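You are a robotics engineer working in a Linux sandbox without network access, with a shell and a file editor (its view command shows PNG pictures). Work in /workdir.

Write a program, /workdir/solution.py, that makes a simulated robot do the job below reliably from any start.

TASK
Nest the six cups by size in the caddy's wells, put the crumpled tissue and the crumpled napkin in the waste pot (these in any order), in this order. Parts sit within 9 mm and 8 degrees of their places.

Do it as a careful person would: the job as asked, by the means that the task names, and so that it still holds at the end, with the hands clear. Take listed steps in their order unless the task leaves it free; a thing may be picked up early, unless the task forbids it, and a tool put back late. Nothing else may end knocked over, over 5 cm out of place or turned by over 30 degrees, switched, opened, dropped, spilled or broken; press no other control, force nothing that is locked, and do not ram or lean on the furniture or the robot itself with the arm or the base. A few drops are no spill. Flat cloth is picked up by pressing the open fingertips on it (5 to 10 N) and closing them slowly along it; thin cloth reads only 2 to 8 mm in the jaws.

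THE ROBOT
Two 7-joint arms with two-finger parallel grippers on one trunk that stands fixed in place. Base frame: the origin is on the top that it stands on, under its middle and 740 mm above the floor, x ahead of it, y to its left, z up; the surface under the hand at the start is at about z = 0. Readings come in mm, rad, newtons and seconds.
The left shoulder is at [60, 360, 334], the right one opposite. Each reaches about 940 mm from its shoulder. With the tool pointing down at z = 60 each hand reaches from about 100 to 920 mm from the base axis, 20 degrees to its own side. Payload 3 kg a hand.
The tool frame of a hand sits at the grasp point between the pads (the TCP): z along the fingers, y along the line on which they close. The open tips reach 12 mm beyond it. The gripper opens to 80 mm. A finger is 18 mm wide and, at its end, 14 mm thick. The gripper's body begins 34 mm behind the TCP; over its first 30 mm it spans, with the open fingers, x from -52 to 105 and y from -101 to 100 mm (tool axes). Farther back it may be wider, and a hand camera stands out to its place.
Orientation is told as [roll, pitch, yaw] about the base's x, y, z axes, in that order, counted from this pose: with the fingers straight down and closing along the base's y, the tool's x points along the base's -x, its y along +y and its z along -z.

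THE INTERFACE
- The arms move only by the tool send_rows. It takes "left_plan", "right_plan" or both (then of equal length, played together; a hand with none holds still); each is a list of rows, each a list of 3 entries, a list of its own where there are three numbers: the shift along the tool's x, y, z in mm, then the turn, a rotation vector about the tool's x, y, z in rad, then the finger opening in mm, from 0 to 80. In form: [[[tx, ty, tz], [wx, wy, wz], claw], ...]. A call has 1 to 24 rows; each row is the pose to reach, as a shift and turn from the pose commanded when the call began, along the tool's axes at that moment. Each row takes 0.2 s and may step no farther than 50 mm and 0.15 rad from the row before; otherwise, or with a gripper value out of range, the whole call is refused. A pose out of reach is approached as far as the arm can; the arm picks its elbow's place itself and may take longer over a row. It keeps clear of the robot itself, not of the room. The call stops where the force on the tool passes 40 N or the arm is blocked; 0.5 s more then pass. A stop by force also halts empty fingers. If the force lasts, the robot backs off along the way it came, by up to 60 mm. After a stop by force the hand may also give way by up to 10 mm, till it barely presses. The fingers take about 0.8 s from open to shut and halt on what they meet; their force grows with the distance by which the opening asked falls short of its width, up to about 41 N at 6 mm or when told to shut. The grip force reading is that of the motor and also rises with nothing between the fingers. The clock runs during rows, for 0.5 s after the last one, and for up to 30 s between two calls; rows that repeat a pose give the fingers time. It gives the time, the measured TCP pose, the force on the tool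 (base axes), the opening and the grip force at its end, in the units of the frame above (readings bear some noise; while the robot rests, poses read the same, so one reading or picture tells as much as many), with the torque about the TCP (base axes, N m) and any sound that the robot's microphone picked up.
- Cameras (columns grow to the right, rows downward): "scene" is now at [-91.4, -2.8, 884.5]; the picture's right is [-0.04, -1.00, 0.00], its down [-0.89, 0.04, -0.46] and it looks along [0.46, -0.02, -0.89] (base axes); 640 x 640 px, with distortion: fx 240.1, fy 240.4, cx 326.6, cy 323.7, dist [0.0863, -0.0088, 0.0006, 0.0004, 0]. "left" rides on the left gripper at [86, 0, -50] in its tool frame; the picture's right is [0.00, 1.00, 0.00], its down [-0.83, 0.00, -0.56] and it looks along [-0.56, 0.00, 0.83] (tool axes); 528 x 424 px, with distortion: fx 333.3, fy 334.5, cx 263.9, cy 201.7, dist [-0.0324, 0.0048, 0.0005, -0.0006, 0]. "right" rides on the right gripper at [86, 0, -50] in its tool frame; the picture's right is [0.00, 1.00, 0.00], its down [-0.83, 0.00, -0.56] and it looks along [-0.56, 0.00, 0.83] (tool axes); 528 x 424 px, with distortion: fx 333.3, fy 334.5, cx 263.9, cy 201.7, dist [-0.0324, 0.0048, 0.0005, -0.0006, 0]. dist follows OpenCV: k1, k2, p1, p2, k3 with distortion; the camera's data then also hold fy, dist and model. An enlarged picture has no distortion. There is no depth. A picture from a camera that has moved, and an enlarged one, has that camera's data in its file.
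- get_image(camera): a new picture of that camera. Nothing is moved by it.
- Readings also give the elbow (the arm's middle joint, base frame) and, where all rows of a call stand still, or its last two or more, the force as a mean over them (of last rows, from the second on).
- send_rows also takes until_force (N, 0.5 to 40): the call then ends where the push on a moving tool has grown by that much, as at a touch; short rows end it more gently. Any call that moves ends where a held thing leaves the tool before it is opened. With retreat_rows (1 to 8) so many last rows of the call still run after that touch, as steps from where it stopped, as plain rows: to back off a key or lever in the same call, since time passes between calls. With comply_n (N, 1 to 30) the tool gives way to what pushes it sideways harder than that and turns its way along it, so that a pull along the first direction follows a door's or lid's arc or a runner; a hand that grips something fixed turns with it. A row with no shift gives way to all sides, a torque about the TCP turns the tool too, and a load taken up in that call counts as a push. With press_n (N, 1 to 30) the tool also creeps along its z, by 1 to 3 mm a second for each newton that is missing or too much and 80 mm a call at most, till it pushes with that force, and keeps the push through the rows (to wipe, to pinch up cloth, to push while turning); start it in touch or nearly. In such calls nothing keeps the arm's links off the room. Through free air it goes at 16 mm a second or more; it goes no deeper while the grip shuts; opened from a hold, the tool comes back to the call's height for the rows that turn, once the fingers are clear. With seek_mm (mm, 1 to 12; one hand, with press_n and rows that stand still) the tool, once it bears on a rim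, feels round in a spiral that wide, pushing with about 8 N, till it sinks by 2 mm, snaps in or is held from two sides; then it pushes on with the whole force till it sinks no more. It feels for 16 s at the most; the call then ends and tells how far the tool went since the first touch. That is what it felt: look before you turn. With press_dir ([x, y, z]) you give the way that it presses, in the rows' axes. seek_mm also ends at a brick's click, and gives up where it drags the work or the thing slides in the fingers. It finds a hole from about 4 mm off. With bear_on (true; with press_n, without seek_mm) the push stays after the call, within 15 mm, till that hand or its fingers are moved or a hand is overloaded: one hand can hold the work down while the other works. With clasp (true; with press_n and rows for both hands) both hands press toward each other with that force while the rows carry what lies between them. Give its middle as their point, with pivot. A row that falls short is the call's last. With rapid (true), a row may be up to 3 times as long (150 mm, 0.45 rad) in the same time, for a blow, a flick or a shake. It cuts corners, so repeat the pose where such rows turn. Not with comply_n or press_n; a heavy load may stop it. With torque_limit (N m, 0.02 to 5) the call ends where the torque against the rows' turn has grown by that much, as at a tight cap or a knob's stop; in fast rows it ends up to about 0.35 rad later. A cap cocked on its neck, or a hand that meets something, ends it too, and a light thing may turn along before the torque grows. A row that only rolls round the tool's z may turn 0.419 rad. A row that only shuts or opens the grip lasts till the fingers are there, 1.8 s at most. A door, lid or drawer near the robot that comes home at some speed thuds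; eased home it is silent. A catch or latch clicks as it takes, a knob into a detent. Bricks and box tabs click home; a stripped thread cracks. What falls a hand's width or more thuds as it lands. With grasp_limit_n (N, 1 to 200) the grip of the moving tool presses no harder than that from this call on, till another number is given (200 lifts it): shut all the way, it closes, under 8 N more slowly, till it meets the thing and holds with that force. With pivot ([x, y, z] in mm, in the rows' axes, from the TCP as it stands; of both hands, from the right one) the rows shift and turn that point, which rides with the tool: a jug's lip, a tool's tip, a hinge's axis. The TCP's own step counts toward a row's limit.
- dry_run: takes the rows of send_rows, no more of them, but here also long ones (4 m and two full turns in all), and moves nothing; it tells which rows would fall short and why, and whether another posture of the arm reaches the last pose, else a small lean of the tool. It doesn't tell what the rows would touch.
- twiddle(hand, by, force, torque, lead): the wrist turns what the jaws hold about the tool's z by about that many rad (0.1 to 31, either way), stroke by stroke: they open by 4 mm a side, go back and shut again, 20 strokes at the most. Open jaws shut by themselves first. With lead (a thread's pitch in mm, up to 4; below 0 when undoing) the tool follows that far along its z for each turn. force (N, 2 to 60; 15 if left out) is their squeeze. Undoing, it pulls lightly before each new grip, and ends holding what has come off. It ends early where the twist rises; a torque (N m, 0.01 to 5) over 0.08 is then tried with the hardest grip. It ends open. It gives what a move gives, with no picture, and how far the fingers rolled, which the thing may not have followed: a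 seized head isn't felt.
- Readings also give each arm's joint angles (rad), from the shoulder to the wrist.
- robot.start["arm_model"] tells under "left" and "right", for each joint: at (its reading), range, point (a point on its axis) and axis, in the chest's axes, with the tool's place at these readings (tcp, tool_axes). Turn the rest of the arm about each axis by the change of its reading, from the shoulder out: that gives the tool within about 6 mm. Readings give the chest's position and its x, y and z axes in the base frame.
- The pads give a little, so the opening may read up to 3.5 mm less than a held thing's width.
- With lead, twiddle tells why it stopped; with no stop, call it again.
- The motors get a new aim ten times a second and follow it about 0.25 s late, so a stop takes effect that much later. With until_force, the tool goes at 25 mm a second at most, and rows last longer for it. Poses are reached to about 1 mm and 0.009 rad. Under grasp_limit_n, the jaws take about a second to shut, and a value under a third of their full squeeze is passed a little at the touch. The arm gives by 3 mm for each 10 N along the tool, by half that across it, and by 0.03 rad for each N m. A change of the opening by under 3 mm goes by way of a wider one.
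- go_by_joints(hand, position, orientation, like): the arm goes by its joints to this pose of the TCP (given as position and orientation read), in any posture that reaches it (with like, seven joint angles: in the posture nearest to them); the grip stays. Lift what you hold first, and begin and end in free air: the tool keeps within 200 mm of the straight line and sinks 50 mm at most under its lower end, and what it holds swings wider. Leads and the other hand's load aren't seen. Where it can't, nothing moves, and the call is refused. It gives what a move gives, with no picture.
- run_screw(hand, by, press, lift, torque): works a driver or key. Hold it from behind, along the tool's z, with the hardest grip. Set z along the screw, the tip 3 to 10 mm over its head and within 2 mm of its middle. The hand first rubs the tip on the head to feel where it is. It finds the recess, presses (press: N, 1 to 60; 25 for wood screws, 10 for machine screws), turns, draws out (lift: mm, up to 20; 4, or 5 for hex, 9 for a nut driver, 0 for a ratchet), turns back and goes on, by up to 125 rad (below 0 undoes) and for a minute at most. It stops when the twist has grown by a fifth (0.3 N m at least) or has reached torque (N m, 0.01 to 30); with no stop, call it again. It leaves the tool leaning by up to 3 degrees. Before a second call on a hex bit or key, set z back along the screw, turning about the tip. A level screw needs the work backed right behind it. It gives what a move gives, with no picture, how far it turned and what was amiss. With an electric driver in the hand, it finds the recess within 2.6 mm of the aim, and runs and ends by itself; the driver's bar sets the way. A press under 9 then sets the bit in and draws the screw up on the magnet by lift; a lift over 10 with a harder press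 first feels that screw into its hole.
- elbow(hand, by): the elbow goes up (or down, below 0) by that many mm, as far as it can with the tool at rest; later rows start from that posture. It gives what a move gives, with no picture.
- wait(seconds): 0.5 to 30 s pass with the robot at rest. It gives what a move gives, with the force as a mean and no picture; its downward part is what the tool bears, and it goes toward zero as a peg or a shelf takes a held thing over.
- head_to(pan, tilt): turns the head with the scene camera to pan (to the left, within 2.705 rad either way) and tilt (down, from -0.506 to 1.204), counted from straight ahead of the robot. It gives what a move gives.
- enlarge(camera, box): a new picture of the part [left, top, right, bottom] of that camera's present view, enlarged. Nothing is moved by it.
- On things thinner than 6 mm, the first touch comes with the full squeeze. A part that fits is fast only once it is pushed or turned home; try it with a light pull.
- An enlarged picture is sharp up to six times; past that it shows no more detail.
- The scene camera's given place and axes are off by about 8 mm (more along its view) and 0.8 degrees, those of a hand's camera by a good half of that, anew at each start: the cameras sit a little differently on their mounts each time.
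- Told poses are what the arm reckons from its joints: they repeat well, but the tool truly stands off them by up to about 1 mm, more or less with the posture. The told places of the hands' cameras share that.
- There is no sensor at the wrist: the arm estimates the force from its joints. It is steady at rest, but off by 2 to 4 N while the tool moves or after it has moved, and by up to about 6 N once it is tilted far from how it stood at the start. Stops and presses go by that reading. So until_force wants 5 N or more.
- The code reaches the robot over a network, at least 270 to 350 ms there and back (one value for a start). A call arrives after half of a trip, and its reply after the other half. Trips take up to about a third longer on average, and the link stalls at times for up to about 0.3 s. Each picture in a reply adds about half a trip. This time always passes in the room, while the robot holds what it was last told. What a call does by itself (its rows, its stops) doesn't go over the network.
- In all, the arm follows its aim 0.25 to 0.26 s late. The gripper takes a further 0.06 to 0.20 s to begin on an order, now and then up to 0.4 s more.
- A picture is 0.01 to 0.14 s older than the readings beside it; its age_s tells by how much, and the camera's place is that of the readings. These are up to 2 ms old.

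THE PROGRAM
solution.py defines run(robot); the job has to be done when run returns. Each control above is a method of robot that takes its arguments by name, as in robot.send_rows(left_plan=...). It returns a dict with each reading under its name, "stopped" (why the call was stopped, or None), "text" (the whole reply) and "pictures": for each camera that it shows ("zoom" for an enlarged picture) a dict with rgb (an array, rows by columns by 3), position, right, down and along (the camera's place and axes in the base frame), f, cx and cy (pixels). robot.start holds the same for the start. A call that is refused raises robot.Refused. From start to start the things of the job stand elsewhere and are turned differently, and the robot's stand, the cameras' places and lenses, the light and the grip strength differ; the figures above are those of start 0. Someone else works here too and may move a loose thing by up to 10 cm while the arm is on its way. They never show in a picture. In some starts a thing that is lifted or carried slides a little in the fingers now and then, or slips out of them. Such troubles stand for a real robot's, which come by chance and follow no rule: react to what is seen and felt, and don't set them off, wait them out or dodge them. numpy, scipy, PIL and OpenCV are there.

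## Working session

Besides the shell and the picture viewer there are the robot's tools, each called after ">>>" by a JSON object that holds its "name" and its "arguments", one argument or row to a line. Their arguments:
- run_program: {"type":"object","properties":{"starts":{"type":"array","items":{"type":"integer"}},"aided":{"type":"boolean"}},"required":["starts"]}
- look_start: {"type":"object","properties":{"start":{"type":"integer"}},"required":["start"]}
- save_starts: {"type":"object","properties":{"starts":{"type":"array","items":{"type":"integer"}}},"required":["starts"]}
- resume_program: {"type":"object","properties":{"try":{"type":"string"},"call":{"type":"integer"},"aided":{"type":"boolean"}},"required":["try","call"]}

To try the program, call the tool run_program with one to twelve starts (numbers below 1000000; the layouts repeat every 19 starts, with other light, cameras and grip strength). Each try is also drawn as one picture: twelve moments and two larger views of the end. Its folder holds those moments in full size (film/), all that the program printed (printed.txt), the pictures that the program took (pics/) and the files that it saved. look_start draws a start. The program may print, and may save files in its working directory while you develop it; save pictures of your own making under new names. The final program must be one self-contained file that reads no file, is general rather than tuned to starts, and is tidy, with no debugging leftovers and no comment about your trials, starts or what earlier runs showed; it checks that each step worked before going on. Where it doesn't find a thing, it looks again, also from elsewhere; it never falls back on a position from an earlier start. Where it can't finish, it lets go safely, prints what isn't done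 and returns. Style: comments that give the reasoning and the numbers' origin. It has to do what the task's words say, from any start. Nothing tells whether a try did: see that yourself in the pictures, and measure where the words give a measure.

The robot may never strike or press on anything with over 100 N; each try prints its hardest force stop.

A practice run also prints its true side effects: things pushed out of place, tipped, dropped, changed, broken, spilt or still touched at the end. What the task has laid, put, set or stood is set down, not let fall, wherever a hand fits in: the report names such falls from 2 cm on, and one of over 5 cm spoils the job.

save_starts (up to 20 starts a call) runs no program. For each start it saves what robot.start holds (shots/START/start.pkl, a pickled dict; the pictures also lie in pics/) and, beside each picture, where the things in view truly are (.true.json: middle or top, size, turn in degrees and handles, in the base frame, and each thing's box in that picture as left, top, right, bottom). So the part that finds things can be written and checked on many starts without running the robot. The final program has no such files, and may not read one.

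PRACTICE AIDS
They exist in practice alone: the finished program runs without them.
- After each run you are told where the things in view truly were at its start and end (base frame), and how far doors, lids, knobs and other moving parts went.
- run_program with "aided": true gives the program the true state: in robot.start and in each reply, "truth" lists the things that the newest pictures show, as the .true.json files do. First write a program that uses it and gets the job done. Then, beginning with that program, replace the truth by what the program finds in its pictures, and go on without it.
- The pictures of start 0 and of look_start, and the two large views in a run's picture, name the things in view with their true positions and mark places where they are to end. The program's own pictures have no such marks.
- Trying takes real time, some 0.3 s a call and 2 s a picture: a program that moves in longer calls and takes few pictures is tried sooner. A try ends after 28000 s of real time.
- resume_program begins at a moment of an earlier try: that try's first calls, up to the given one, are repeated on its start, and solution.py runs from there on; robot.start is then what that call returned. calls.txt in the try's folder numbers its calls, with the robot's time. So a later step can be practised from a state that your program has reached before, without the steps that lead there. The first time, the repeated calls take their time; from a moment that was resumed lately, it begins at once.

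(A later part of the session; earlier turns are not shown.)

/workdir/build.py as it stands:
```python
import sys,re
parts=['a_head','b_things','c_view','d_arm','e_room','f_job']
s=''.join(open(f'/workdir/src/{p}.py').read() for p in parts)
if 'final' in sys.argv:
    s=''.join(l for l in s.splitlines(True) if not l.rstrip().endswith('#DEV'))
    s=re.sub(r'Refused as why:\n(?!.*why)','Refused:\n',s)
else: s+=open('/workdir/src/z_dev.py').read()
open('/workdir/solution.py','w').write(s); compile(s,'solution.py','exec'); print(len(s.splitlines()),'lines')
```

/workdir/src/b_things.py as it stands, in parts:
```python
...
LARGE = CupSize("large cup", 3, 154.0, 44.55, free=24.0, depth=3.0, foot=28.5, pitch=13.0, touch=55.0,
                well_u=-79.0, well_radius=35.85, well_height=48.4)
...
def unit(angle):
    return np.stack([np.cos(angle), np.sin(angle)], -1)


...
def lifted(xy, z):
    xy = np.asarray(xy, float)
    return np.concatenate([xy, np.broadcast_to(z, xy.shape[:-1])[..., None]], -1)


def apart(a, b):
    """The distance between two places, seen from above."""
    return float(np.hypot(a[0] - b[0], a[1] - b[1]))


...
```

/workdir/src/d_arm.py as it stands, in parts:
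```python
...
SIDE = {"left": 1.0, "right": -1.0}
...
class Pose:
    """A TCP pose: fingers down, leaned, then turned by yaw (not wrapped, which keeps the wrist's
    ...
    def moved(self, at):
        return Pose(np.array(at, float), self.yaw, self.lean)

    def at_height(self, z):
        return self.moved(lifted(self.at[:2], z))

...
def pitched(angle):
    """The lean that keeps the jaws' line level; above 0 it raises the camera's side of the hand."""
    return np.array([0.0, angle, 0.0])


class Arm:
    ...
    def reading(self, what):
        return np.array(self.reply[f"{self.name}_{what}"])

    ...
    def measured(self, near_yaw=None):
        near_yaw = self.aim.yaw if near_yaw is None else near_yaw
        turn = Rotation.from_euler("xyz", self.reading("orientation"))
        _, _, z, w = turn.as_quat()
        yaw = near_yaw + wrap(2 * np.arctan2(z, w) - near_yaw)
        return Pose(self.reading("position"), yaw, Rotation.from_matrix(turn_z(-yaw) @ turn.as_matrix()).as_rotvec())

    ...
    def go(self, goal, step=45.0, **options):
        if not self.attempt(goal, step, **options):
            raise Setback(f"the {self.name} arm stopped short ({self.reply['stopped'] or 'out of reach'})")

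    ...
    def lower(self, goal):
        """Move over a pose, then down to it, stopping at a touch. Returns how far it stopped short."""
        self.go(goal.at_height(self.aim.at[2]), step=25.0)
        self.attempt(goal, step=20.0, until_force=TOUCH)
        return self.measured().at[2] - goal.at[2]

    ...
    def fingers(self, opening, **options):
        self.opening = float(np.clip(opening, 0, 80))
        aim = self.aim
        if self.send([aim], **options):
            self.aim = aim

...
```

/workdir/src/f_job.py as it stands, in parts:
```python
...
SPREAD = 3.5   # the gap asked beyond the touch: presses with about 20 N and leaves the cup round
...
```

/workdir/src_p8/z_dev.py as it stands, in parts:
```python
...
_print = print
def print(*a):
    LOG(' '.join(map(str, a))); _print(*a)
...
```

```bash
cd /workdir; sed -n 301,570p src/f_job.py; cat src/z_dev.py
```

```text
        CHECK_THING(again)  #DEV
        return again

    def approach(self, plan):
        """Come over a thing with open fingers, and look at it and its neighbours. Returns the mended plan."""
        arm, kind = plan.arm, plan.thing.kind
        arm.opening = kind.free
        over = plan.pick.at_height(plan.travel)
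        arm.go(over)
        if over.lean[1] < 0:   # what is straight under the hand would then be out of the picture
            back = (plan.travel - kind.height) * np.tan(over.lean[1]) * unit(over.yaw)
            arm.attempt(over.moved(over.at + lifted(back, 0.0)))
        thing = self.confirm(arm, plan.thing, neighbours=True)
        if kind is WAD or self.room.clearance(arm, plan.pick, thing) < 6:   # only now is a wad's width well seen
            plan = self.plan([thing], [arm], plan.spot)
            if plan is None:
                raise Setback(f"there is no room round the {kind.name}")
        arm.go(plan.pick.moved(lifted(thing.at, plan.travel)))
        return self.take_aim(replace(plan, thing=thing))

    def take_aim(self, plan):
        """Look at the thing with the fingertips 14 mm over a wad or 28 over a cup.
        Returns the plan, with the thing's place as seen from there."""
        arm, kind = plan.arm, plan.thing.kind
        arm.go(plan.pick.moved(lifted(plan.thing.at, kind.height + (26 if kind is WAD else 40))), step=25.0)
        thing = self.confirm(arm, plan.thing)
        pick = plan.pick.moved(lifted(thing.at, plan.pick.at[2]))
        if self.room.clearance(arm, pick, thing) < 0:
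            raise Setback(f"there is no room round the {kind.name}")
        return replace(plan, thing=thing, pick=pick)

    def see_hold(self, arm, hold):
        """See how far the cup has slid down the fingers.
        Returns the hold, and the picture with cup and fingers left out."""
        size, tcp, view = hold.size, arm.measured().at, self.picture(arm)
        rim = tcp + ((hold.rim or size.height) - hold.hang) * UP
        seen = hold.rim and find_held_rim(view, size, rim)
        LOG('hold slid %s gap %.1f' % (seen and round(rim[2] - seen, 1), arm.gap), 2)  #DEV
        if seen and abs(rim[2] - seen) > 2:   # less is the measurement's own scatter
            hold, rim = replace(hold, hang=hold.hang + rim[2] - seen), lifted(rim[:2], seen)
        CHECK_HOLD(size, tcp + (size.height - hold.hang) * UP, tcp - hold.hang * UP)  #DEV
        view.hide(cone(tcp - hold.hang * UP, size.foot + 1.5, rim, size.radius + 3))
        return hold, arm.hide_fingers(view)

    def pick_cup(self, plan):
        arm, size = plan.arm, plan.thing.kind
        if arm.lower(plan.pick) > 3:
            raise Setback(f"the fingers don't get down into the {size.name}")
        arm.fingers(size.touch + SPREAD)
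        if not arm.holding:
            raise Setback(f"the fingers are not in the {size.name}")
        # The spread fingers have centred the cup on themselves; it still stands on the table.
        # At a steep lean the camera is right over the rim's near side, and can't tell its height.
        pose, steep = arm.measured(), plan.pick.lean[1] >= STEEP_LEANS[0, 1]
        rim = None if steep else find_held_rim(self.picture(arm), size, lifted(pose.at[:2], size.height))
        LOG('spread gap %.1f bias %s' % (arm.gap, rim and rim - size.height), 2)  #DEV
        hold = Hold(size, pose.at[2], rim if rim and abs(rim - size.height) < 7 else None)
        # The next look is taken just off the table, where a poor hold would do no harm.
        arm.carry(pose.at_height(pose.at[2] + 15), step=10.0)
        hold, _ = self.see_hold(arm, hold)
        if hold.hang > pose.at[2] + 5:
            arm.lower(plan.pick)
            raise Setback(f"the {size.name} slides off the fingers")
        return hold

    def pick_wad(self, plan):
        """Closing jaws may turn a wad to its flat sides and roll it to the pads' edge, where the least
        slide would lose it. It is then taken anew where it has settled. Returns the mended plan."""
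        arm = plan.arm
        for _ in range(3):
            if arm.lower(plan.pick) > 4:
                raise Setback("the fingers don't get down beside the wad")
            before = self.picture(arm)
            arm.fingers(0.0, grasp_limit_n=WAD_GRIP_N)
            alike = likeness(before, self.picture(arm), lifted(plan.thing.at, WAD.height / 2))
            LOG('wad gap %.1f alike %.2f %s' % (arm.gap, alike, CHECK_GRIP(arm)), 2)  #DEV
            # A wad that has kept its place scores about 0.9, a rolled one 0.2. Through its middle it reads 31 or more.
            if alike > 0.55 and arm.gap > 28 and not arm.slipped:
                return plan
            arm.fingers(WAD.free)
            plan = self.take_aim(plan)
        raise Setback("the wad is not well in the jaws")

    # ----- Setting down -----

    def see_mouth(self, view, size, near):
        """The middle of the ring that the cup is to enter. None if the caddy has been moved."""
        radius, top = self.room.mouth(size)
        ring = trace_ring(view, near, radius, top, 6.0)
        LOG('mouth %s' % (ring and (ring.at.round(1), (ring.at - near).round(1), round(ring.radius - radius, 2), round(ring.share, 2)),), 2)  #DEV
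        if ring and abs(ring.radius - radius) < 1.5:
            return ring.at

    def refind_caddy(self, plan):
        """With a thing in hand: find the caddy again, and a pose for setting the thing down in it."""
        room = self.room
        plan.arm.rise(plan.travel)
        room.caddy = find_caddy(self.hand_view(plan.arm), room.caddy.at - 130, room.caddy.at + 130) or room.caddy
        return self.onward(plan, None)

    def nest(self, plan, hold):
        """Carry a held cup to just over its well or stack, and seat it there."""
        arm, size, room = plan.arm, hold.size, self.room
        for _ in range(3):
            arm.carry(plan.place.at_height(plan.travel))
            hold, view = self.see_hold(arm, hold)
            mouth = self.see_mouth(view, size, room.caddy.place(size.well_u))
            if mouth is not None:
                arm.carry(plan.place.moved(lifted(mouth, room.mouth(size)[1] + 12 + hold.hang)), step=25.0)
                # From here the cup hides half of the mouth, so this look only tells that it is still there.
                hold, view = self.see_hold(arm, hold)
                again = self.see_mouth(view, size, mouth)
                if again is not None and apart(again, mouth) < 4:
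                    return self.seat(arm, size, plan.place.moved(lifted(mouth, room.seat(size) + hold.hang)))
            plan = self.refind_caddy(plan)
        raise Setback(f"the place for the {size.name} is not to be seen")

    def seat(self, arm, size, home):
        """Lower the cup home by touch, let go, and check that the stack has grown by one nested cup."""
        room = self.room
        # Aiming 1 mm under the seat keeps the push small, though a stop comes 0.25 s late.
        short = arm.lower(home.at_height(home.at[2] - 1))
        LOG('seated short %.1f force %s' % (short, arm.reading('force')), 2)  #DEV
        if short > 17:   # on a well's edge it would be 22 or more, on a rim 57
            raise Setback(f"the {size.name} doesn't go into its place")
        # The walls bind before a cup is home: by up to 3 mm a small one, which does no harm, and 5 a large one.
        if size is LARGE and short > 5:
            arm.press(SEATING_N)
            LOG('pressed z %.1f to %.1f force %s' % (arm.measured().at[2], arm.measured().at[2] - home.at[2] + 1, arm.reading('force')), 2)  #DEV
        arm.fingers(size.free)
        arm.go(arm.aim.at_height(room.seat(size) + size.height + 90), step=25.0)
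        if count_stack(self.picture(arm), size, room.caddy.place(size.well_u)) != room.done[size] + 1:
            raise Setback(f"the {size.name} isn't seen in its stack")
        room.done[size] += 1

    def bin(self, plan):
        """Carry a held wad to just over the pot, and put it in."""
        arm = plan.arm
        for _ in range(3):
            arm.carry(plan.place.at_height(plan.travel))
            plan = self.refind_caddy(plan)
            arm.carry(plan.place.at_height(plan.travel))
            before = self.picture(arm)
            arm.attempt(plan.place.at_height(POT_TOP + 40), step=25.0)
            # A wad that slips out from here on may well land in the pot; the check at the end will tell.
            if arm.slipped or pot_in_place(self.hand_view(arm), self.room.caddy):
                return self.leave_in_pot(plan, before)
        raise Setback("the waste pot is not to be seen")

    def leave_in_pot(self, plan, before):
        """Lower the wad as far as the fingers fit, let go, and check that it has stayed in the pot."""
        arm, room = plan.arm, self.room
        # A finger is 14.5 thick up to 6 behind the TCP and then gains 0.66 a mm. Opened by 4, both
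        # have to fit the pot's 90 with 4 to spare, or they would wedge and lift the caddy.
        slim, spare = POT_TOP - 6, (86 - 4 - arm.gap) / 2 - 14.5
        short = arm.lower(plan.place.at_height(max(plan.place.at[2], slim - max(spare, 0) / 0.66)))
        LOG('pot gap %.1f z %.1f short %.1f' % (arm.gap, arm.aim.at[2], short))  #DEV
        # With the TCP under the pot's top, the wad that hangs below it is surely inside.
        if short > 3 and arm.aim.at[2] > POT_TOP and not arm.slipped:
            raise Setback("the wad has caught on the pot's edge")
        arm.fingers(arm.gap + 4)
        arm.rise(slim + 3)
        arm.fingers(52.0)   # with only their slim ends in the pot, the fingers can clear the wad's creases
        arm.go(plan.place.at_height(plan.travel), step=20.0)
        change = pot_change(before, self.picture(arm), room.caddy)
        arm.fingers(0.0, grasp_limit_n=WAD_GRIP_N)
        if arm.holding or change < 400:   # a wad covers 1000 mm²
            raise Setback("the wad hasn't stayed in the pot")
        room.done[WAD] += 1

    def set_down(self, plan):
        """Set a held thing down on the table."""
        arm, place = plan.arm, plan.place
        arm.carry(place.at_height(plan.travel))
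        arm.carry(place.at_height(place.at[2] + 25), step=25.0)
        if arm.lower(place.at_height(place.at[2] - 1)) > 13:   # a thing can't have slid by more
            raise Setback(f"something is under the {plan.thing.kind.name}")
        arm.fingers(plan.thing.kind.free)
        self.room.loose.append(replace(plan.thing, at=plan.spot))

    def put_back(self, plan):
        """After a setback, get rid of what is still in the hand: on a free spot, where the next try is easier,
        else where it was, and at worst on whatever is straight below."""
        arm = plan.arm
        for spot in [*self.room.free_spots(plan.thing)[:6:2], plan.thing.at]:
            with suppress(Setback):
                if arm.holding:
                    self.set_down(self.onward(plan, spot))
            if arm.opening == plan.thing.kind.free:
                return
        if arm.holding:
            arm.lower(arm.aim.at_height(plan.pick.at[2]))
            arm.fingers(plan.thing.kind.free)

    def move(self, plan):
        """Pick a thing up and take it where the plan says. Whatever happens, the hand ends empty."""
        arm, kind, taken = plan.arm, plan.thing.kind, False
        try:
            plan = self.approach(plan)
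            plan, hold = (self.pick_wad(plan), None) if kind is WAD else (plan, self.pick_cup(plan))
            self.room.loose.remove(plan.thing)
            taken = True
            arm.carry(arm.aim.at_height(plan.travel), step=30.0)
            if plan.spot is not None:
                self.set_down(plan)
            elif kind is WAD:
                self.bin(plan)
            else:
                self.nest(plan, hold)
        except Setback:
            LOG('move setback: %s' % (__import__('sys').exc_info()[1],))  #DEV
            self.mishaps.append((arm, arm.goal))
            if taken:
                self.doubt = kind is not WAD
                self.put_back(plan)
            else:
                arm.fingers(kind.free)
            raise

    # ----- The whole -----

    def one_round(self, kind, failures):
        # Cups that aren't accounted for could be hit; wads are too low for that.
        self.survey({SMALL, LARGE, kind})
        if kind not in self.unfinished()[:1]:   # a recount has changed what comes next
            return
        things = self.room.things(kind)
        if not things:
            raise Setback(f"no further {kind.name} is to be seen")
        # What has gone wrong twice in a row may well go better from another place.
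        plan = (failures in (2, 4) and self.make_way(things)) or self.plan(things, self.arms) or self.make_way(things)
        if plan is None:
            raise Setback(f"no arm has a clear way to a {kind.name}")
        self.move(plan)

    def unfinished(self):
        return [kind for kind in ORDER if self.room.done[kind] < kind.count]

    def work(self):
        calibrated, checked, failures = False, False, 0
        for _ in range(ROUNDS):
            try:
                if not calibrated:
                    self.calibrate()
                    calibrated = True
                if self.unfinished():
                    self.one_round(self.unfinished()[0], failures)
                else:
                    self.find_caddy()
                    self.recount()
                    checked = not self.unfinished()
                failures, self.mishaps = 0, []
            except Setback as why:
                print(f"Setback: {why}.")
                failures += 1
            if checked or failures == PATIENCE:
                break
        for arm in self.arms:
            arm.park()
        for kind in self.unfinished():
            print(f"Not done: only {self.room.done[kind]} of the {kind.count} {kind.name}s are in the caddy.")
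        print("The job is done." if checked else "The job could not be finished and checked.")


def run(robot):
    robot = SPY(robot)  #DEV
    Job(robot).work()

import pickle as _pk
_S = {'t': 0.0, 'truth': [], 'n': 0, 'log': open('log.txt', 'w') if __name__ != 'vis' else None}
def LOG(text, level=1):
    if _S['log'] is None: return
    line = '%6.1f #%d %s' % (_S['t'], _S['n'], str(text).replace('np.float64', '').replace('array', '').replace('\n', ' '))
    _S['log'].write(line + '\n'); _S['log'].flush()
_print = print
def print(*a):
    LOG(' '.join(map(str, a))); _print(*a)
class SPY:
    def __init__(s, r): s.r, s.start, s.Refused = r, r.start, r.Refused
    def __getattr__(s, n):
        def f(**k):
            _S['n'] += 1
            rep = getattr(s.r, n)(**k)
            _S['t'] = rep.get('time_s', _S['t'])
            if rep.get('truth'):
                _S['truth'] = rep['truth'] + ([o for o in _S['truth'] if o not in rep['truth']] if n == 'enlarge' and _S.get('last') == 'enlarge' else [])
            _S['last'] = n
            if n in ('get_image', 'enlarge'):
                import sys; fr = sys._getframe(); tags = []
                while fr: tags.append(fr.f_code.co_name); fr = fr.f_back
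                p = list(rep['pictures'].values())[0]
                _S.setdefault('pics', []).append(dict(n=_S['n'], position=p['position'], cx=p['cx'], tags=tags[1:7], truth=rep.get('truth'), rep={a: b for a, b in rep.items() if a not in ('pictures', 'truth', 'text')}))
                _pk.dump(_S['pics'], open('pics.pkl', 'wb'))
            if rep.get('stopped') and 'as much as was asked' not in rep['stopped']: LOG('STOP %s %s' % (n, rep['stopped']))
            if 'thud' in rep.get('text', '') or 'ound' in rep.get('text', '').replace('round', ''): LOG('TEXT ' + rep['text'][:300])
            return rep
        return f
def _near(kind, at):
    key = {'small cup': 'small', 'large cup': 'large', 'paper wad': 'crumpled', 'caddy': 'caddy'}[kind]
    c = [o for o in _S['truth'] if key in o['name']]
    return min(c, key=lambda o: apart(o['centre'], at)) if c else None
def CHECK_THING(t):
    o = _near(t.kind.name, t.at)
    LOG('seen %s %s err %s' % (t.kind.name, t.at.round(1), o and (t.at - o['centre'][:2]).round(1)), 2)
def CHECK_ROOM(room):
    o = _near('caddy', room.caddy.at)
    out = 'survey caddy %s %.0f err %s' % (room.caddy.at.round(), np.degrees(wrap(room.caddy.yaw)), o and ((room.caddy.at - o['centre'][:2]).round(), round(np.degrees(wrap(room.caddy.yaw - np.radians(o['yaw']))), 1)))
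    for t in room.loose:
        o = _near(t.kind.name, t.at); out += ' %s%s%s' % (t.kind.name[0], t.at.round().astype(int), 'e%.0f' % apart(o['centre'], t.at) if o else '')
    LOG(out)
def CHECK_HOLD(size, rim, foot):
    o = _near(size.name, rim)
    if o and abs(o['centre'][2] - (rim + foot)[2] / 2) < 40: LOG('   true: mid err %s tilt %s (seen %.1f) foot z err %.1f' % (((rim + foot) / 2 - o['centre']).round(1), o['tilt'], np.degrees(apart(rim, foot) / size.height), foot[2] - o['foot_top_z'][0]), 2)
def CHECK_SWING(arm, pose):
    turn, shift, out = np.eye(3), arm.chest, []
    for angle, at, point, axis in zip(arm.reading("joint angles"), arm.model["at"], arm.model["point"], arm.model["axis"]):
        place = turn @ point + shift; out.append(place)
        turn = turn @ Rotation.from_rotvec((angle - at) * np.array(axis)).as_matrix()
        shift = place - turn @ point
    axis = pose.axes[:, 2]; back = pose.at - WRIST_BACK * axis; m, r = arm.wrist(pose) - back, out[5] - back
    _S.setdefault('swing', []).append((_S['n'], arm.side, *pose.at, pose.yaw, pose.lean[1], np.linalg.norm(m + back - arm.shoulder), np.arctan2(np.cross(m, r) @ axis, m @ r), *arm.reading("joint angles"), *out[3]))
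    np.save('swing.npy', np.array(_S['swing']))
def CHECK_GRIP(arm):
    p = arm.measured(); o = _near('paper wad', p.at)
    if not o: return ''
    t = p.to_tool(np.array(o['centre']))
    return 'true %s [%3.0f %3.0f y%4.0f t%3.0f] lean %.2f z %.1f' % (o['name'][9:], t[0], t[2], (o['yaw'] - np.degrees(p.yaw) + 90) % 180 - 90, o['tilt'], p.lean[1], p.at[2])
```

```bash
cd /workdir; cat t41.py; python3 t41.py | tail -40; ls runs | tail -30; cat x13.py; cat xb.sh lg.sh show.py
```

```text
import re,glob,collections,numpy as np
D=collections.defaultdict(list)
for run in sorted(glob.glob('runs/05[34]_*')+glob.glob('runs/046_*')+glob.glob('runs/036_*')):
    lean=None; first=False
    for l in open(run+'/log.txt'):
        m=re.search(r'plan (\w+) (\w+) cup at .* pick yaw \S+ lean (\S+)',l)
        if m: size,lean=m[2],round(float(m[3]),2)+0.0
        m=re.search(r'spread gap (\S+) bias (\S+)',l)
        if m: rec=[float(m[1]),m[2],[],None]; D[size,lean].append(rec)
        m=re.search(r'hold slid (\S+) gap (\S+)',l)
        if m and m[1]!='None': rec[2].append(float(m[1])); rec[3]=float(m[2])
for k in sorted(D):
    R=D[k]; g=np.array([r[0] for r in R]); s=np.array([r[2][0] for r in R if r[2]] or [0]); b=np.array([float(r[1]) for r in R if r[1]!='None'] or [0])
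    print(k,len(R),'gap',np.percentile(g,[0,25,50,100]).round(1),'later',np.percentile([r[3] for r in R if r[3]] or [0],[0,50,100]).round(1),'first slid',np.percentile(s,[0,25,50,100]).round(1),'bias',np.percentile(b,[0,50,100]))
('large', -0.18) 4 gap [53.3 53.5 53.8 54. ] later [53.6 53.9 54.3] first slid [-0.5 -0.1  0.   0.5] bias [-1.5 -0.5  0. ]
('large', 0.0) 62 gap [53.1 53.8 54.  54.8] later [53.1 54.1 54.8] first slid [-1.  -0.4  0.   1. ] bias [-2.5 -1.   1. ]
('large', 0.15) 46 gap [51.  53.4 53.8 54.4] later [52.9 54.  54.6] first slid [-1.5 -0.4  0.   1. ] bias [-3.5 -0.5  2. ]
('large', 0.3) 37 gap [50.8 51.6 53.1 54.2] later [53.  54.  54.4] first slid [-4.5 -1.5 -0.5  1. ] bias [-3.5  1.5  5. ]
('large', 0.55) 13 gap [49.2 50.2 50.7 52.7] later [0. 0. 0.] first slid [0. 0. 0. 0.] bias [0. 0. 0.]
('small', -0.18) 6 gap [21.6 22.2 22.3 22.9] later [21.6 22.3 23.2] first slid [0.  0.  0.  0.5] bias [-0.5   0.25  2.  ]
('small', 0.0) 103 gap [21.1 22.4 22.6 23.2] later [21.1 22.7 23.5] first slid [-1.5  0.   0.   1. ] bias [-1.5  0.   2. ]
('small', 0.15) 28 gap [21.4 22.4 22.5 23.1] later [21.4 22.6 23.1] first slid [-1.5 -0.5  0.   1. ] bias [-2.   -0.25  2.5 ]
('small', 0.3) 8 gap [21.7 22.1 22.4 22.5] later [21.9 22.4 22.7] first slid [-0.5  0.   0.5  1.5] bias [-2.  -0.5  1.5]
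('small', 0.55) 16 gap [19.2 19.9 21.3 22.6] later [0. 0. 0.] first slid [0. 0. 0. 0.] bias [0. 0. 0.]
('small', 0.65) 3 gap [18.9 19.5 20.2 20.2] later [0. 0. 0.] first slid [0. 0. 0. 0.] bias [0. 0. 0.]
053_start259
053_start278
054_start290
054_start292
054_start293
054_start295
054_start297
054_start298
054_start299
054_start300
054_start301
054_start302
054_start316
054_start335
055_start301
056_start302
057_start293
058_start293
059_start304
059_start305
059_start306
059_start307
059_start308
059_start309
059_start310
059_start313
059_start315
059_start319
059_start322
059_start354
def run(robot):
    arm = min((Arm(robot, n) for n in SIDE), key=lambda a: a.reading("position")[2])
    arm.opening = LARGE.touch + SPREAD if arm.gap > 40 else SMALL.touch + SPREAD
    arm.aim = arm.measured(0.0)
    def show(tag):
        r = robot.get_image(camera=arm.name)
        p = arm.measured()
        for o in r['truth']:
            if 'caddy' in o['name'] or ('used' in o['name'] and apart(o['centre'], p.at) < 30):
                _print(tag, p.at.round(1), round(p.yaw, 2), arm.gap, arm.reading('force'), {k: v for k, v in o.items() if k not in ('box', 'size', 'handles')})
    show('start')
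    z0 = arm.aim.at[2]
    for dz in (9, 14, 18, 22, 26, 32):
        ok = arm.attempt(arm.aim.at_height(z0 - dz), until_force=TOUCH)
        show('%d %s' % (dz, ok))
        if not ok: break
#!/bin/bash
python3 build.py; cat $1 >> solution.py
#!/bin/bash
# lg.sh RUN [extra grep -v]
grep -v "score\|contrast\|survey\|short r\|short l\|wall ${2:+\|$2}" runs/$1/log.txt | cut -c1-${W:-170}
"""python3 show.py RUN COLS n n n … : pictures by the log's call numbers"""
import sys,pickle,glob,json,numpy as np,mont
def files(run):
    P=pickle.load(open(run+'/pics.pkl','rb')); F=[f for f in sorted(glob.glob(run+'/pics/*.json'),key=lambda f:int(f.split('/')[-1].split('_')[0])) if '/000_' not in f and 'true' not in f]
    out={}; j=0
    for p in P:
        while j<len(F):
            d=json.load(open(F[j])); j+=1
            if np.allclose(d['position'],p['position'],atol=.2) and abs(d['cx']-p['cx'])<.2: p['file']=F[j-1].replace('.json','.png'); out[p['n']]=p; break
    return out
if __name__=='__main__':
    run=glob.glob('runs/'+sys.argv[1])[0]; P=files(run)
    fs=[P[max(k for k in P if k<=int(n))]['file'] for n in sys.argv[3:]]; print(fs); mont.mont(fs,cols=int(sys.argv[2]),w=528)
```

```bash
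cd /workdir; ./lg.sh 059_start319 | grep -v "seen \|ring again" | sed -n 1,200p | cut -c1-170 | tail -95
```

```text
 156.6 #83 hold slid -0.5 gap 22.9
 162.7 #86 hold slid 0.5 gap 22.9
 162.7 #86 mouth (([201.1,  44.2]), ([-0.5,  0.9]), (0.0), (0.97))
 165.3 #88 hold slid -0.5 gap 22.9
 165.3 #88 mouth (([201.4,  44.2]), ([0.2, 0. ]), (0.5), (0.57))
 170.6 #90 seated short 6.1 force [-1.3 -0.1  0.7]
 173.9 #93 stack off [-0.   0.6] rim over [10.2  1.2 -7.8]
 188.8 #100 plan left small cup at [ 190. -161.] cost 1.5 pick yaw 0.00 lean 0.15 room 67 place yaw -0.79 lean [0.   0.15] z 98 room 34 refusals 0 spot None
 204.6 #109 spread gap 22.9 bias 0.0
 206.8 #111 hold slid -0.5 gap 22.9
 212.6 #114 hold slid -0.5 gap 22.9
 212.6 #114 mouth (([203.1,  44.7]), ([1.5, 1.4]), (0.5), (0.79))
 215.1 #116 hold slid 0.0 gap 22.9
 215.1 #116 mouth (([204.2,  43.8]), ([ 1.1, -0.9]), (0.5), (0.52))
 220.8 #118 seated short 4.1 force [-0.3 -0.1 -0.3]
 224.3 #121 stack off [1.2 1.4] rim over [21.8 12.8  3.8]
 235.7 #128 plan right large cup at [ 465. -252.] cost 1.5 pick yaw 0.79 lean 0.30 room 139 place yaw 0.79 lean [0.  0.3] z 165 room 86 refusals 0 spot None
 257.1 #137 spread gap 53.9 bias -1.5
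 259.3 #139 hold slid -1.0 gap 54.2
 266.1 #142 hold slid -3.5 gap 54.5
 266.1 #142 mouth (([127.9,  14.3]), ([-0.2,  0.1]), (0.0), (0.52))
 268.9 #144 hold slid 3.0 gap 54.5
 268.9 #144 mouth (([127.7,  14.5]), ([-0.2,  0.2]), (0.5), (0.37))
 272.1 #146 seated short 34.7 force [ 1.  -1.1  3.3]
 272.1 #146 move setback: the large cup doesn't go into its place
 274.3 #148 plan right large cup at [ 465. -252.] cost 4.7 pick yaw 0.79 lean 0.30 room 253 place yaw 0.79 lean [0.  0.3] z 151 room 101 refusals 0 spot [440.   0.]
 285.1 #153 Setback: the large cup doesn't go into its place.
 301.6 #161 stack off [-0.4  1.4] rim over [21.3 12.3  3.3]
 301.6 #161 recount small cup 3
 304.2 #164 recount large cup 0
 315.7 #171 plan left large cup at [512. 220.] cost 1.6 pick yaw 0.00 lean 0.30 room 84 place yaw -0.52 lean [0.  0.3] z 165 room 86 refusals 0 spot None
 336.9 #180 spread gap 54.2 bias 2.0
 339.1 #182 hold slid 0.0 gap 54.2
 345.9 #185 hold slid 2.0 gap 54.2
 345.9 #185 mouth (([128.4,  14.1]), ([0.2, 0. ]), (0.0), (0.51))
 348.8 #187 hold slid 0.5 gap 54.2
 348.8 #187 mouth (([129.6,  14. ]), ([ 1.1, -0.1]), (0.75), (0.39))
 353.1 #189 seated short 1.4 force [ 3.  -1.3  1. ]
 356.9 #192 stack off [-0.1  0.9] rim over [  0.9 -12.1 -25.1]
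 366.7 #198 plan right large cup at [437.  -3.] cost 1.6 pick yaw 0.79 lean 0.30 room 123 place yaw 0.79 lean [0.  0.3] z 178 room 30 refusals 0 spot None
 389.9 #207 spread gap 52.5 bias -0.5
 392.1 #209 hold slid -3.0 gap 54.2
 398.2 #212 hold slid -0.5 gap 54.5
 398.2 #212 mouth (([126.9,  15.1]), ([-1.2,  1. ]), (0.0), (0.4))
 399.8 #214 hold slid -1.0 gap 54.5
 399.8 #214 mouth (([127.2,  14.4]), ([ 0.2, -0.8]), (0.25), (0.44))
 408.5 #216 seated short 5.0 force [-1.2  0.3  0.9]
 412.2 #219 stack off [-2.5 -0.6] rim over [ 14.8   1.8 -11.2]
 426.9 #226 plan right large cup at [293. 289.] cost 2.7 pick yaw -0.26 lean 0.30 room 114 place yaw 0.79 lean [0.  0.3] z 191 room 30 refusals 0 spot None
 447.5 #235 spread gap 51.3 bias -1.0
 449.7 #237 hold slid -4.0 gap 53.4
 456.1 #240 hold slid -6.5 gap 54.2
 456.1 #240 mouth (([126.6,  14.8]), ([-1.6,  0.6]), (0.75), (0.33))
 458.3 #242 hold slid 1.5 gap 54.2
 458.3 #242 mouth (([126.4,  13.6]), ([-0.1, -1.1]), (0.5), (0.42))
 464.9 #244 seated short 58.5 force [-0.4 -0.4 -0.6]
 464.9 #244 move setback: the large cup doesn't go into its place
 468.9 #247 plan right large cup at [292. 289.] cost 4.7 pick yaw 0.79 lean 0.31 room 198 place yaw 0.79 lean [0.  0.3] z 151 room 124 refusals 0 spot [440.   0.]
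 480.2 #252 Setback: the large cup doesn't go into its place.
 497.2 #260 stack off [-0.4  1.3] rim over [21.8 12.8  3.8]
 497.2 #260 recount small cup 3
 500.0 #263 stack off [-2.  -0.7] rim over [ 14.   1. -12.]
 500.0 #263 recount large cup 2
 509.4 #269 plan left large cup at [436.  -3.] cost 1.7 pick yaw 0.00 lean 0.30 room 149 place yaw -0.52 lean [0.  0.3] z 191 room 30 refusals 0 spot None
 532.3 #278 spread gap 53.6 bias 5.0
 534.4 #280 hold slid 0.5 gap 53.9
 540.8 #283 hold slid 1.0 gap 54.2
 540.8 #283 mouth (([127.8,  13.5]), ([-0.4, -0.6]), (0.5), (0.46))
 542.4 #285 hold slid 0.0 gap 54.2
 542.4 #285 mouth (([127.4,  13.5]), ([-0.4,  0. ]), (0.5), (0.46))
 551.4 #287 seated short 1.4 force [-0.2 -0.4  0.8]
 554.9 #290 stack off [-0.5  0.6] rim over [27.8 14.8  1.8]
 564.5 #296 plan left paper wad at [324. 448.] cost 9.4 pick yaw 0.79 lean 0.45 room 33 place yaw -2.76 lean [-0.  -0.1] z 48 room 10 refusals 0 spot None
 572.0 #299 plan left paper wad at [322. 448.] cost 9.4 pick yaw -0.00 lean 0.45 room 33 place yaw -2.76 lean [-0.  -0.1] z 48 room 10 refusals 0 spot None
 585.8 #307 wad gap 34.5 alike 0.94 
 598.0 #312 plan left paper wad at [324. 448.] cost 6.0 pick yaw -2.76 lean -0.10 room 127 place yaw -2.77 lean [-0.  -0.1] z 48 room 10 refusals 0 spot None
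 603.0 #316 pot edge 19 points, [1.63 1.96]
 607.8 #318 pot gap 34.5 z 48.8 short -0.3
 614.8 #323 pot change [2603, 1682, 1005, 520]
 629.4 #330 dry right of 8: right hand would fall short: row 5 (row 5: the arm would meet the robot's body; short by 57.0 mm and 0.0 rad; another posture of the arm reach
 629.4 #331 dry right of 8: right hand would fall short: row 4, 5, 6, 7 (row 4: the arm would meet the robot's body; short by 51.0 mm and 0.0 rad; another posture of the 
 629.4 #332 plan right paper wad at [ 191. -262.] cost 20.7 pick yaw 0.79 lean 0.60 room 22 place yaw 0.38 lean [0.  0.3] z 57 room 10 refusals 2 spot None
 638.2 #335 dry right of 6: right hand would fall short: row 3 (row 3: the arm would meet the robot's body; short by 67.0 mm and 0.0 rad; another posture of the arm reach
 638.2 #336 dry right of 6: right hand would fall short: row 2, 3, 4, 5 (row 2: the arm would meet the robot's body; short by 51.0 mm and 0.0 rad; another posture of the 
 638.2 #337 plan right paper wad at [ 192. -266.] cost 20.3 pick yaw 0.79 lean 0.60 room 23 place yaw 0.38 lean [0.  0.3] z 57 room 10 refusals 2 spot None
 651.6 #345 wad gap 38.9 alike 0.95 
 658.6 #349 plan right paper wad at [ 189. -264.] cost 5.8 pick yaw 0.38 lean 0.30 room 129 place yaw 0.38 lean [0.  0.3] z 57 room 10 refusals 0 spot None
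 663.7 #353 pot edge 12 points, [1.62 1.93]
 668.2 #355 pot gap 38.9 z 57.0 short 0.1
 675.0 #360 pot change [3458, 2258, 1552, 1267]
 695.1 #368 stack off [-0.3  1.1] rim over [22. 13.  4.]
 695.1 #368 recount small cup 3
 697.9 #371 stack off [-1.8  0.1] rim over [27. 14.  1.]
 697.9 #371 recount large cup 3
 707.8 #374 The job is done.
```

```bash
cd /workdir; grep -n "" runs/059_start319/calls.txt | sed -n 222,240p | cut -c1-150; python3 - <<'E'
import json,glob
f=sorted(glob.glob('shots/*/pics/*scene*.true.json')+glob.glob('shots/*/*.true.json'))[0]
print(f); print(open(f).read()[:900])
E
```

```text
222:222 421.9 s go_by_joints
223:223 422.3 s enlarge
224:224 422.8 s enlarge
225:225 426.9 s go_by_joints
226:226 427.2 s dry_run
227:227 433.0 s send_rows
228:228 433.4 s get_image
229:229 434.8 s send_rows
230:230 437.5 s send_rows
231:231 437.9 s get_image
232:232 439.1 s send_rows
233:233 441.7 s send_rows
234:234 447.5 s send_rows
235:235 447.9 s get_image
236:236 449.7 s send_rows
237:237 450.0 s get_image
238:238 452.8 s send_rows
239:239 456.1 s send_rows
240:240 456.4 s get_image
shots/0/pics/000_scene.true.json
{"time_s": 0.0, "things": [{"name": "cup caddy", "centre": [268.0, 17.0, 35.0], "size": [250.0, 112.0, 69.0], "yaw": -105.0, "tilt": 0, "foot_top_z": [0.0, 69.0], "box": [286, 326, 355, 364]}, {"name": "small used cup", "centre": [232.0, -232.0, 34.0], "size": [62.0, 59.0, 68.0], "yaw": 120.0, "tilt": 0, "foot_top_z": [0.0, 68.0], "box": [380, 336, 398, 356]}, {"name": "small used cup", "centre": [483.0, 203.0, 34.0], "size": [62.0, 59.0, 68.0], "yaw": -9.0, "tilt": 0, "foot_top_z": [0.0, 68.0], "box": [266, 286, 281, 305]}, {"name": "small used cup", "centre": [417.0, -82.0, 34.0], "size": [62.0, 59.0, 68.0], "yaw": -69.0, "tilt": 0, "foot_top_z": [0.0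, 68.0], "box": [336, 296, 352, 316]}, {"name": "large used cup", "centre": [273.0, 249.0, 78.0], "size": [93.0, 93.0, 155.0], "yaw": 168.0, "tilt": 0, "foot_top_z": [0.0, 155.0], "box": [237, 318, 270, 354]}, {"name": "large used cup", "c
```

```bash
cd /workdir; cat > x15.py <<'E'
def run(robot):
    arm = min((Arm(robot, n) for n in SIDE), key=lambda a: a.reading("position")[2])
    arm.opening = LARGE.free
    arm.aim = arm.measured(0.0)
    yaw = arm.aim.yaw
    def cup():
        r = robot.get_image(camera=arm.name)
        p = arm.measured()
        return min((o for o in r['truth'] if 'large' in o['name']), key=lambda o: apart(o['centre'], p.at))
    for lean, depth, off in [(0.3, d, o) for d in (3, 0, -3) for o in (-3, 0, 2, 4, 7)]:
        o = cup()
        c = np.array(o['centre'][:2])
        pick = Pose(lifted(c + off * unit(yaw), LARGE.height - depth), yaw, pitched(lean))
        arm.go(pick.at_height(185))
        arm.go(pick, step=15)
        arm.fingers(LARGE.touch + SPREAD)
        g0 = arm.gap
        o1 = cup()
        arm.go(pick.at_height(230), step=30)
        g1 = arm.gap
        o2 = cup()
        arm.go(pick.moved(pick.at + [40, -80, 80]), step=10)
        arm.go(pick.at_height(230), step=10)
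        robot.wait(seconds=5)
        o3 = cup(); p = arm.measured()
        along = lambda o: round(float((np.array(o['centre'][:2]) - p.at[:2]) @ unit(yaw)), 1)
        side = lambda o: round(float((np.array(o['centre'][:2]) - p.at[:2]) @ unit(yaw + np.pi / 2)), 1)
        _print('lean', lean, 'depth', depth, 'off', off, 'gap', g0, g1, arm.gap, 'tilt', o1['tilt'], o2['tilt'], o3['tilt'], 'along', along(o), along(o1), along(o2), along(o3), 'side', side(o), side(o3), 'hang', round(p.at[2] - o3['centre'][2] - 77.5 + 155 - pick.at[2], 1))
        arm.go(pick.at_height(pick.at[2] + 12), step=20)
        arm.lower(pick)
        arm.fingers(LARGE.free)
        arm.go(pick.at_height(185))
E
./xb.sh x15.py
```

```text
1520 lines
```

>>> {"name": "resume_program", "arguments": {
  "try": "059_start319",
  "call": 231,
  "aided": true
}}

```text
start 319: the program ran to its end; ended at 900 s after 240 calls; force stops 0; side effects: none; picture: runs/060_start319/film.png
truly, at the start (base frame, mm): cup caddy middle [201.0, 43.0, 35.0], turned 22.0 degrees; small used cup middle [189.0, -162.0, 34.0], turned -175.0 degrees; small used cup middle [531.0, 61.0, 34.0], turned 26.0 degrees; small used cup middle [425.0, -2.0, 34.0], turned -105.0 degrees; large used cup middle [292.0, 288.0, 78.0], turned -108.0 degrees; large used cup middle [511.0, 219.0, 78.0], turned -83.0 degrees; large used cup middle [465.0, -253.0, 78.0], turned 67.0 degrees; crumpled tissue middle [193.0, -263.0, 14.0], turned 140.0 degrees; waste pot top [276.0, 73.0, 14.0], turned 22.0 degrees; crumpled napkin middle [322.0, 447.0, 12.0], turned -49.0 degrees
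truly, at the end (base frame, mm): cup caddy middle [201.0, 43.0, 35.0], turned 22.0 degrees; small used cup middle [201.0, 44.0, 69.0], turned 139.0 degrees; large used cup middle [268.0, 293.0, 78.0], turned -105.0 degrees; large used cup middle [127.0, 13.0, 92.0], turned -113.0 degrees; large used cup middle [127.0, 13.0, 105.0], turned 68.0 degrees; crumpled tissue middle [193.0, -263.0, 14.0], turned 140.0 degrees; waste pot top [276.0, 73.0, 14.0], turned 22.0 degrees; crumpled napkin middle [322.0, 447.0, 12.0], turned -49.0 degrees
lean 0.3 depth 3 off -3 gap 51.9 52.2 53.1 tilt 1 1 4 along 3.4 3.4 2.2 -0.7 side -0.0 -0.1 hang 0.6
lean 0.3 depth 3 off 0 gap 53.9 54.2 54.8 tilt 1 2 3 along 0.5 -0.4 -1.7 -3.6 side -0.1 -0.1 hang 1.0
lean 0.3 depth 3 off 2 gap 54.2 54.2 54.5 tilt 1 1 1 along -1.8 -1.8 -2.8 -2.8 side 0.3 0.1 hang 1.3
lean 0.3 depth 3 off 4 gap 53.9 53.9 54.2 tilt 1 1 1 along -3.6 -2.9 -3.6 -3.6 side -0.5 -0.5 hang 1.6
lean 0.3 depth 3 off 7 gap 53.1 53.1 53.1 tilt 1 1 1 along -7.3 -5.4 -6.4 -5.1 side -0.1 -0.5 hang 1.3
lean 0.3 depth 0 off -3 gap 53.4 53.4 53.4 tilt 0 0 1 along 3.1 3.1 3.1 3.4 side 0.2 -0.7 hang 0.4
lean 0.3 depth 0 off 0 gap 54.5 54.8 54.8 tilt 0 0 1 along 0.4 0.4 0.4 -0.3 side -0.6 -1.8 hang 0.1
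lean 0.3 depth 0 off 2 gap 54.5 54.5 54.5 tilt 0 0 0 along -2.0 -2.0 -2.0 -2.0 side -0.0 -0.0 hang 0.8
lean 0.3 depth 0 off 4 gap 54.2 54.2 54.2 tilt 0 0 1 along -4.0 -4.0 -3.1 -4.0 side 0.4 0.4 hang 0.7
lean 0.3 depth 0 off 7 gap 52.8 52.8 52.8 tilt 0 0 0 along -6.9 -5.9 -6.6 -6.6 side 0.5 -0.4 hang -0.7
lean 0.3 depth -3 off -3 gap 53.6 53.6 53.6 tilt 0 0 0 along 3.2 3.2 4.2 3.2 side 0.3 0.3 hang -0.6
lean 0.3 depth -3 off 0 gap 54.8 54.8 54.8 tilt 0 0 0 along -0.3 -0.3 -1.3 -0.3 side -0.1 -0.1 hang -0.2
lean 0.3 depth -3 off 2 gap 54.8 55.1 55.1 tilt 0 0 0 along -1.7 -1.7 -0.7 -1.7 side -0.7 -0.7 hang 0.6
lean 0.3 depth -3 off 4 gap 54.5 54.5 54.5 tilt 0 0 0 along -3.5 -3.5 -3.3 -3.3 side 0.8 -0.1 hang -1.0
lean 0.3 depth -3 off 7 gap 52.8 52.8 52.8 tilt 0 0 1 along -6.8 -6.8 -7.7 -7.7 side -0.2 -0.5 hang 0.4
```

```bash
cd /workdir; grep -n "" runs/059_start319/calls.txt | sed -n '45,82p;171,181p' | cut -c1-150 | tr '\n' ';'; ./lg.sh 059_start319 | grep "plan\|spread" | head -8
python3 - <<'E'
s=open('x15.py').read()
s=s.replace("[(0.3, d, o) for d in (3, 0, -3) for o in (-3, 0, 2, 4, 7)]","[(l, d, o) for l, d in ((0.15, 3), (0.15, 1.5), (-0.18, 1.2), (0.55, 3), (0.55, 0), (0.65, 0)) for o in (-3, 0, 3)]")
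open('x15b.py','w').write(s)
E
./xb.sh x15b.py
```

```text
45:45 93.0 s dry_run;46:46 97.5 s send_rows;47:47 97.9 s get_image;48:48 99.4 s send_rows;49:49 101.8 s send_rows;50:50 102.1 s get_image;51:51 103.6 s send_rows;52:52 106.1 s send_rows;53:53 107.7 s send_rows;54:54 108.1 s get_image;55:55 109.9 s send_rows;56:56 110.2 s get_image;57:57 112.8 s send_rows;58:58 115.4 s send_rows;59:59 115.8 s get_image;60:60 118.5 s send_rows;61:61 118.8 s get_image;62:62 120.0 s send_rows;63:63 122.6 s send_rows;64:64 124.0 s send_rows;65:65 126.2 s send_rows;66:66 126.5 s get_image;67:67 128.5 s send_rows;68:68 133.8 s send_rows;69:69 136.1 s go_by_joints;70:70 136.5 s enlarge;71:71 137.0 s enlarge;72:72 139.6 s dry_run;73:73 144.5 s send_rows;74:74 144.8 s get_image;75:75 146.4 s send_rows;76:76 148.8 s send_rows;77:77 149.1 s get_image;78:78 150.3 s send_rows;79:79 153.0 s send_rows;80:80 154.4 s send_rows;81:81 154.8 s get_image;82:82 156.6 s send_rows;171:171 319.5 s dry_run;172:172 322.9 s send_rows;173:173 323.2 s get_image;174:174 324.5 s send_rows;175:175 327.0 s send_rows;176:176 327.3 s get_image;177:177 328.5 s send_rows;178:178 331.1 s send_rows;179:179 336.9 s send_rows;180:180 337.2 s get_image;181:181 339.1 s send_rows;  89.3 #45 plan right small cup at [426.  -1.] cost 0.5 pick yaw 0.52 lean 0.00 room 39 place yaw 0.52 lean [0. 0.] z 80 room 44 refusals 0 spot None
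 107.7 #54 spread gap 22.6 bias 0.0
 136.1 #72 plan right small cup at [532.  62.] cost 0.6 pick yaw 1.05 lean 0.00 room 30 place yaw 1.05 lean [0. 0.] z 89 room 39 refusals 0 spot None
 154.4 #81 spread gap 22.6 bias 1.0
 188.8 #100 plan left small cup at [ 190. -161.] cost 1.5 pick yaw 0.00 lean 0.15 room 67 place yaw -0.79 lean [0.   0.15] z 98 room 34 refusals 0 spot None
 204.6 #109 spread gap 22.9 bias 0.0
 235.7 #128 plan right large cup at [ 465. -252.] cost 1.5 pick yaw 0.79 lean 0.30 room 139 place yaw 0.79 lean [0.  0.3] z 165 room 86 refusals 0 spot None
 257.1 #137 spread gap 53.9 bias -1.5
1520 lines
```

>>> {"name": "resume_program", "arguments": {
  "try": "059_start319",
  "call": 176,
  "aided": true
}}

```text
start 319: the program ran to its end; ended at 902 s after 288 calls; force stops 0; side effects: none; picture: runs/061_start319/film.png
truly, at the start (base frame, mm): cup caddy middle [201.0, 43.0, 35.0], turned 22.0 degrees; small used cup middle [189.0, -162.0, 34.0], turned -175.0 degrees; small used cup middle [531.0, 61.0, 34.0], turned 26.0 degrees; small used cup middle [425.0, -2.0, 34.0], turned -105.0 degrees; large used cup middle [292.0, 288.0, 78.0], turned -108.0 degrees; large used cup middle [511.0, 219.0, 78.0], turned -83.0 degrees; large used cup middle [465.0, -253.0, 78.0], turned 67.0 degrees; crumpled tissue middle [193.0, -263.0, 14.0], turned 140.0 degrees; waste pot top [276.0, 73.0, 14.0], turned 22.0 degrees; crumpled napkin middle [322.0, 447.0, 12.0], turned -49.0 degrees
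truly, at the end (base frame, mm): cup caddy middle [201.0, 43.0, 35.0], turned 22.0 degrees; small used cup middle [201.0, 44.0, 69.0], turned 140.0 degrees; small used cup middle [201.0, 44.0, 57.0], turned 23.0 degrees; small used cup middle [201.0, 44.0, 48.0], turned -103.0 degrees; large used cup middle [292.0, 288.0, 78.0], turned -108.0 degrees; large used cup middle [453.0, 215.0, 78.0], turned -97.0 degrees; large used cup middle [437.0, -3.0, 78.0], turned 68.0 degrees; crumpled tissue middle [193.0, -263.0, 14.0], turned 140.0 degrees; waste pot top [276.0, 73.0, 14.0], turned 22.0 degrees; crumpled napkin middle [322.0, 447.0, 12.0], turned -49.0 degrees
lean 0.15 depth 3 off -3 gap 53.9 53.9 53.9 tilt 0 0 0 along 3.2 4.2 3.2 3.2 side 0.1 -0.9 hang -0.3
lean 0.15 depth 3 off 0 gap 54.5 54.5 54.5 tilt 0 0 0 along 0.4 1.4 1.4 0.4 side -0.2 -1.2 hang 0.3
lean 0.15 depth 3 off 3 gap 53.9 53.9 53.9 tilt 0 1 0 along -3.1 -3.1 -3.1 -3.1 side 0.5 -0.5 hang 0.2
lean 0.15 depth 1.5 off -3 gap 53.9 53.9 53.9 tilt 0 0 1 along 2.9 3.9 2.9 2.9 side -0.3 -1.3 hang 0.0
lean 0.15 depth 1.5 off 0 gap 54.2 54.2 54.2 tilt 0 0 0 along -0.6 -0.6 -0.6 -0.6 side -0.6 -0.6 hang -0.7
lean 0.15 depth 1.5 off 3 gap 54.2 54.2 54.2 tilt 0 0 0 along -2.9 -2.9 -1.9 -1.9 side 0.0 0.0 hang 0.6
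lean -0.18 depth 1.2 off -3 gap 53.9 53.9 53.9 tilt 0 0 1 along 2.8 2.8 2.8 2.8 side -0.6 -1.6 hang -0.5
lean -0.18 depth 1.2 off 0 gap 54.8 54.8 54.8 tilt 0 0 0 along 0.3 0.3 0.3 0.3 side -0.3 -0.3 hang -0.3
lean -0.18 depth 1.2 off 3 gap 53.9 53.9 53.9 tilt 0 1 1 along -3.7 -4.7 -4.7 -3.7 side -0.6 0.4 hang 0.2
lean 0.55 depth 3 off -3 gap 49.3 51.6 52.2 tilt 1 5 7 along 2.8 2.8 -3.2 -5.2 side 0.1 -0.9 hang 1.4
lean 0.55 depth 3 off 0 gap 51.0 53.9 53.9 tilt 1 4 4 along 0.1 1.1 -3.9 -4.9 side 0.2 0.2 hang 2.9
lean 0.55 depth 3 off 3 gap 53.6 53.9 54.2 tilt 1 2 3 along -2.9 -0.9 -2.9 -3.9 side -0.4 -0.4 hang 2.9
lean 0.55 depth 0 off -3 gap 52.5 52.8 53.1 tilt 1 1 2 along 2.5 2.5 1.5 0.5 side -0.3 -0.3 hang 0.0
lean 0.55 depth 0 off 0 gap 53.9 54.2 54.2 tilt 2 2 2 along 0.2 -0.8 -1.8 -1.8 side -0.1 -0.1 hang 0.1
lean 0.55 depth 0 off 3 gap 54.2 54.2 54.2 tilt 1 1 1 along -3.1 -3.1 -3.1 -3.1 side 0.1 -0.9 hang 1.6
lean 0.65 depth 0 off -3 gap 51.6 53.4 53.4 tilt 1 4 4 along 3.0 2.0 -2.0 -2.0 side -0.0 -1.0 hang 1.4
lean 0.65 depth 0 off 0 gap 53.6 53.9 54.2 tilt 2 3 3 along -0.0 -0.0 -3.0 -3.0 side -0.4 -0.4 hang 1.7
lean 0.65 depth 0 off 3 gap 54.2 54.2 54.2 tilt 1 1 1 along -2.9 -1.9 -3.9 -3.9 side -0.4 -0.4 hang 1.9
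```

```bash
cd /workdir; grep -n "depth" src/*.py; cat ed.py
```

```text
src/b_things.py:18:    depth: float   # TCP under the rim when taking hold
src/b_things.py:27:# In a cup, 6 mm more depth would bring the fingers' slanted part onto the rim.
src/b_things.py:28:SMALL = CupSize("small cup", 3, 67.0, 28.85, free=4.0, depth=1.0, foot=21.0, pitch=9.0, touch=23.0,
src/b_things.py:30:LARGE = CupSize("large cup", 3, 154.0, 44.55, free=24.0, depth=3.0, foot=28.5, pitch=13.0, touch=55.0,
src/c_view.py:3:# Pictures. There is no depth, so each thing is sought in a top view at its own known height.
src/f_job.py:179:            return self.rated(arm, lifted(thing.at, kind.height - kind.depth), YAWS, leans, travel, skip=thing)
src/f_job.py:206:        at = lifted(room.caddy.place(kind.well_u), room.seat(kind) + kind.height - kind.depth)

def sub(f,a,b,cnt=1):
    f='/workdir/src/'+f; s=open(f).read(); assert a in s,(f,a); open(f,'w').write(s.replace(a,b,cnt))
def between(f,a,b,new):
    f='/workdir/src/'+f; s=open(f).read(); i=s.index(a); j=s.index(b,i); open(f,'w').write(s[:i]+new+s[j:])
```

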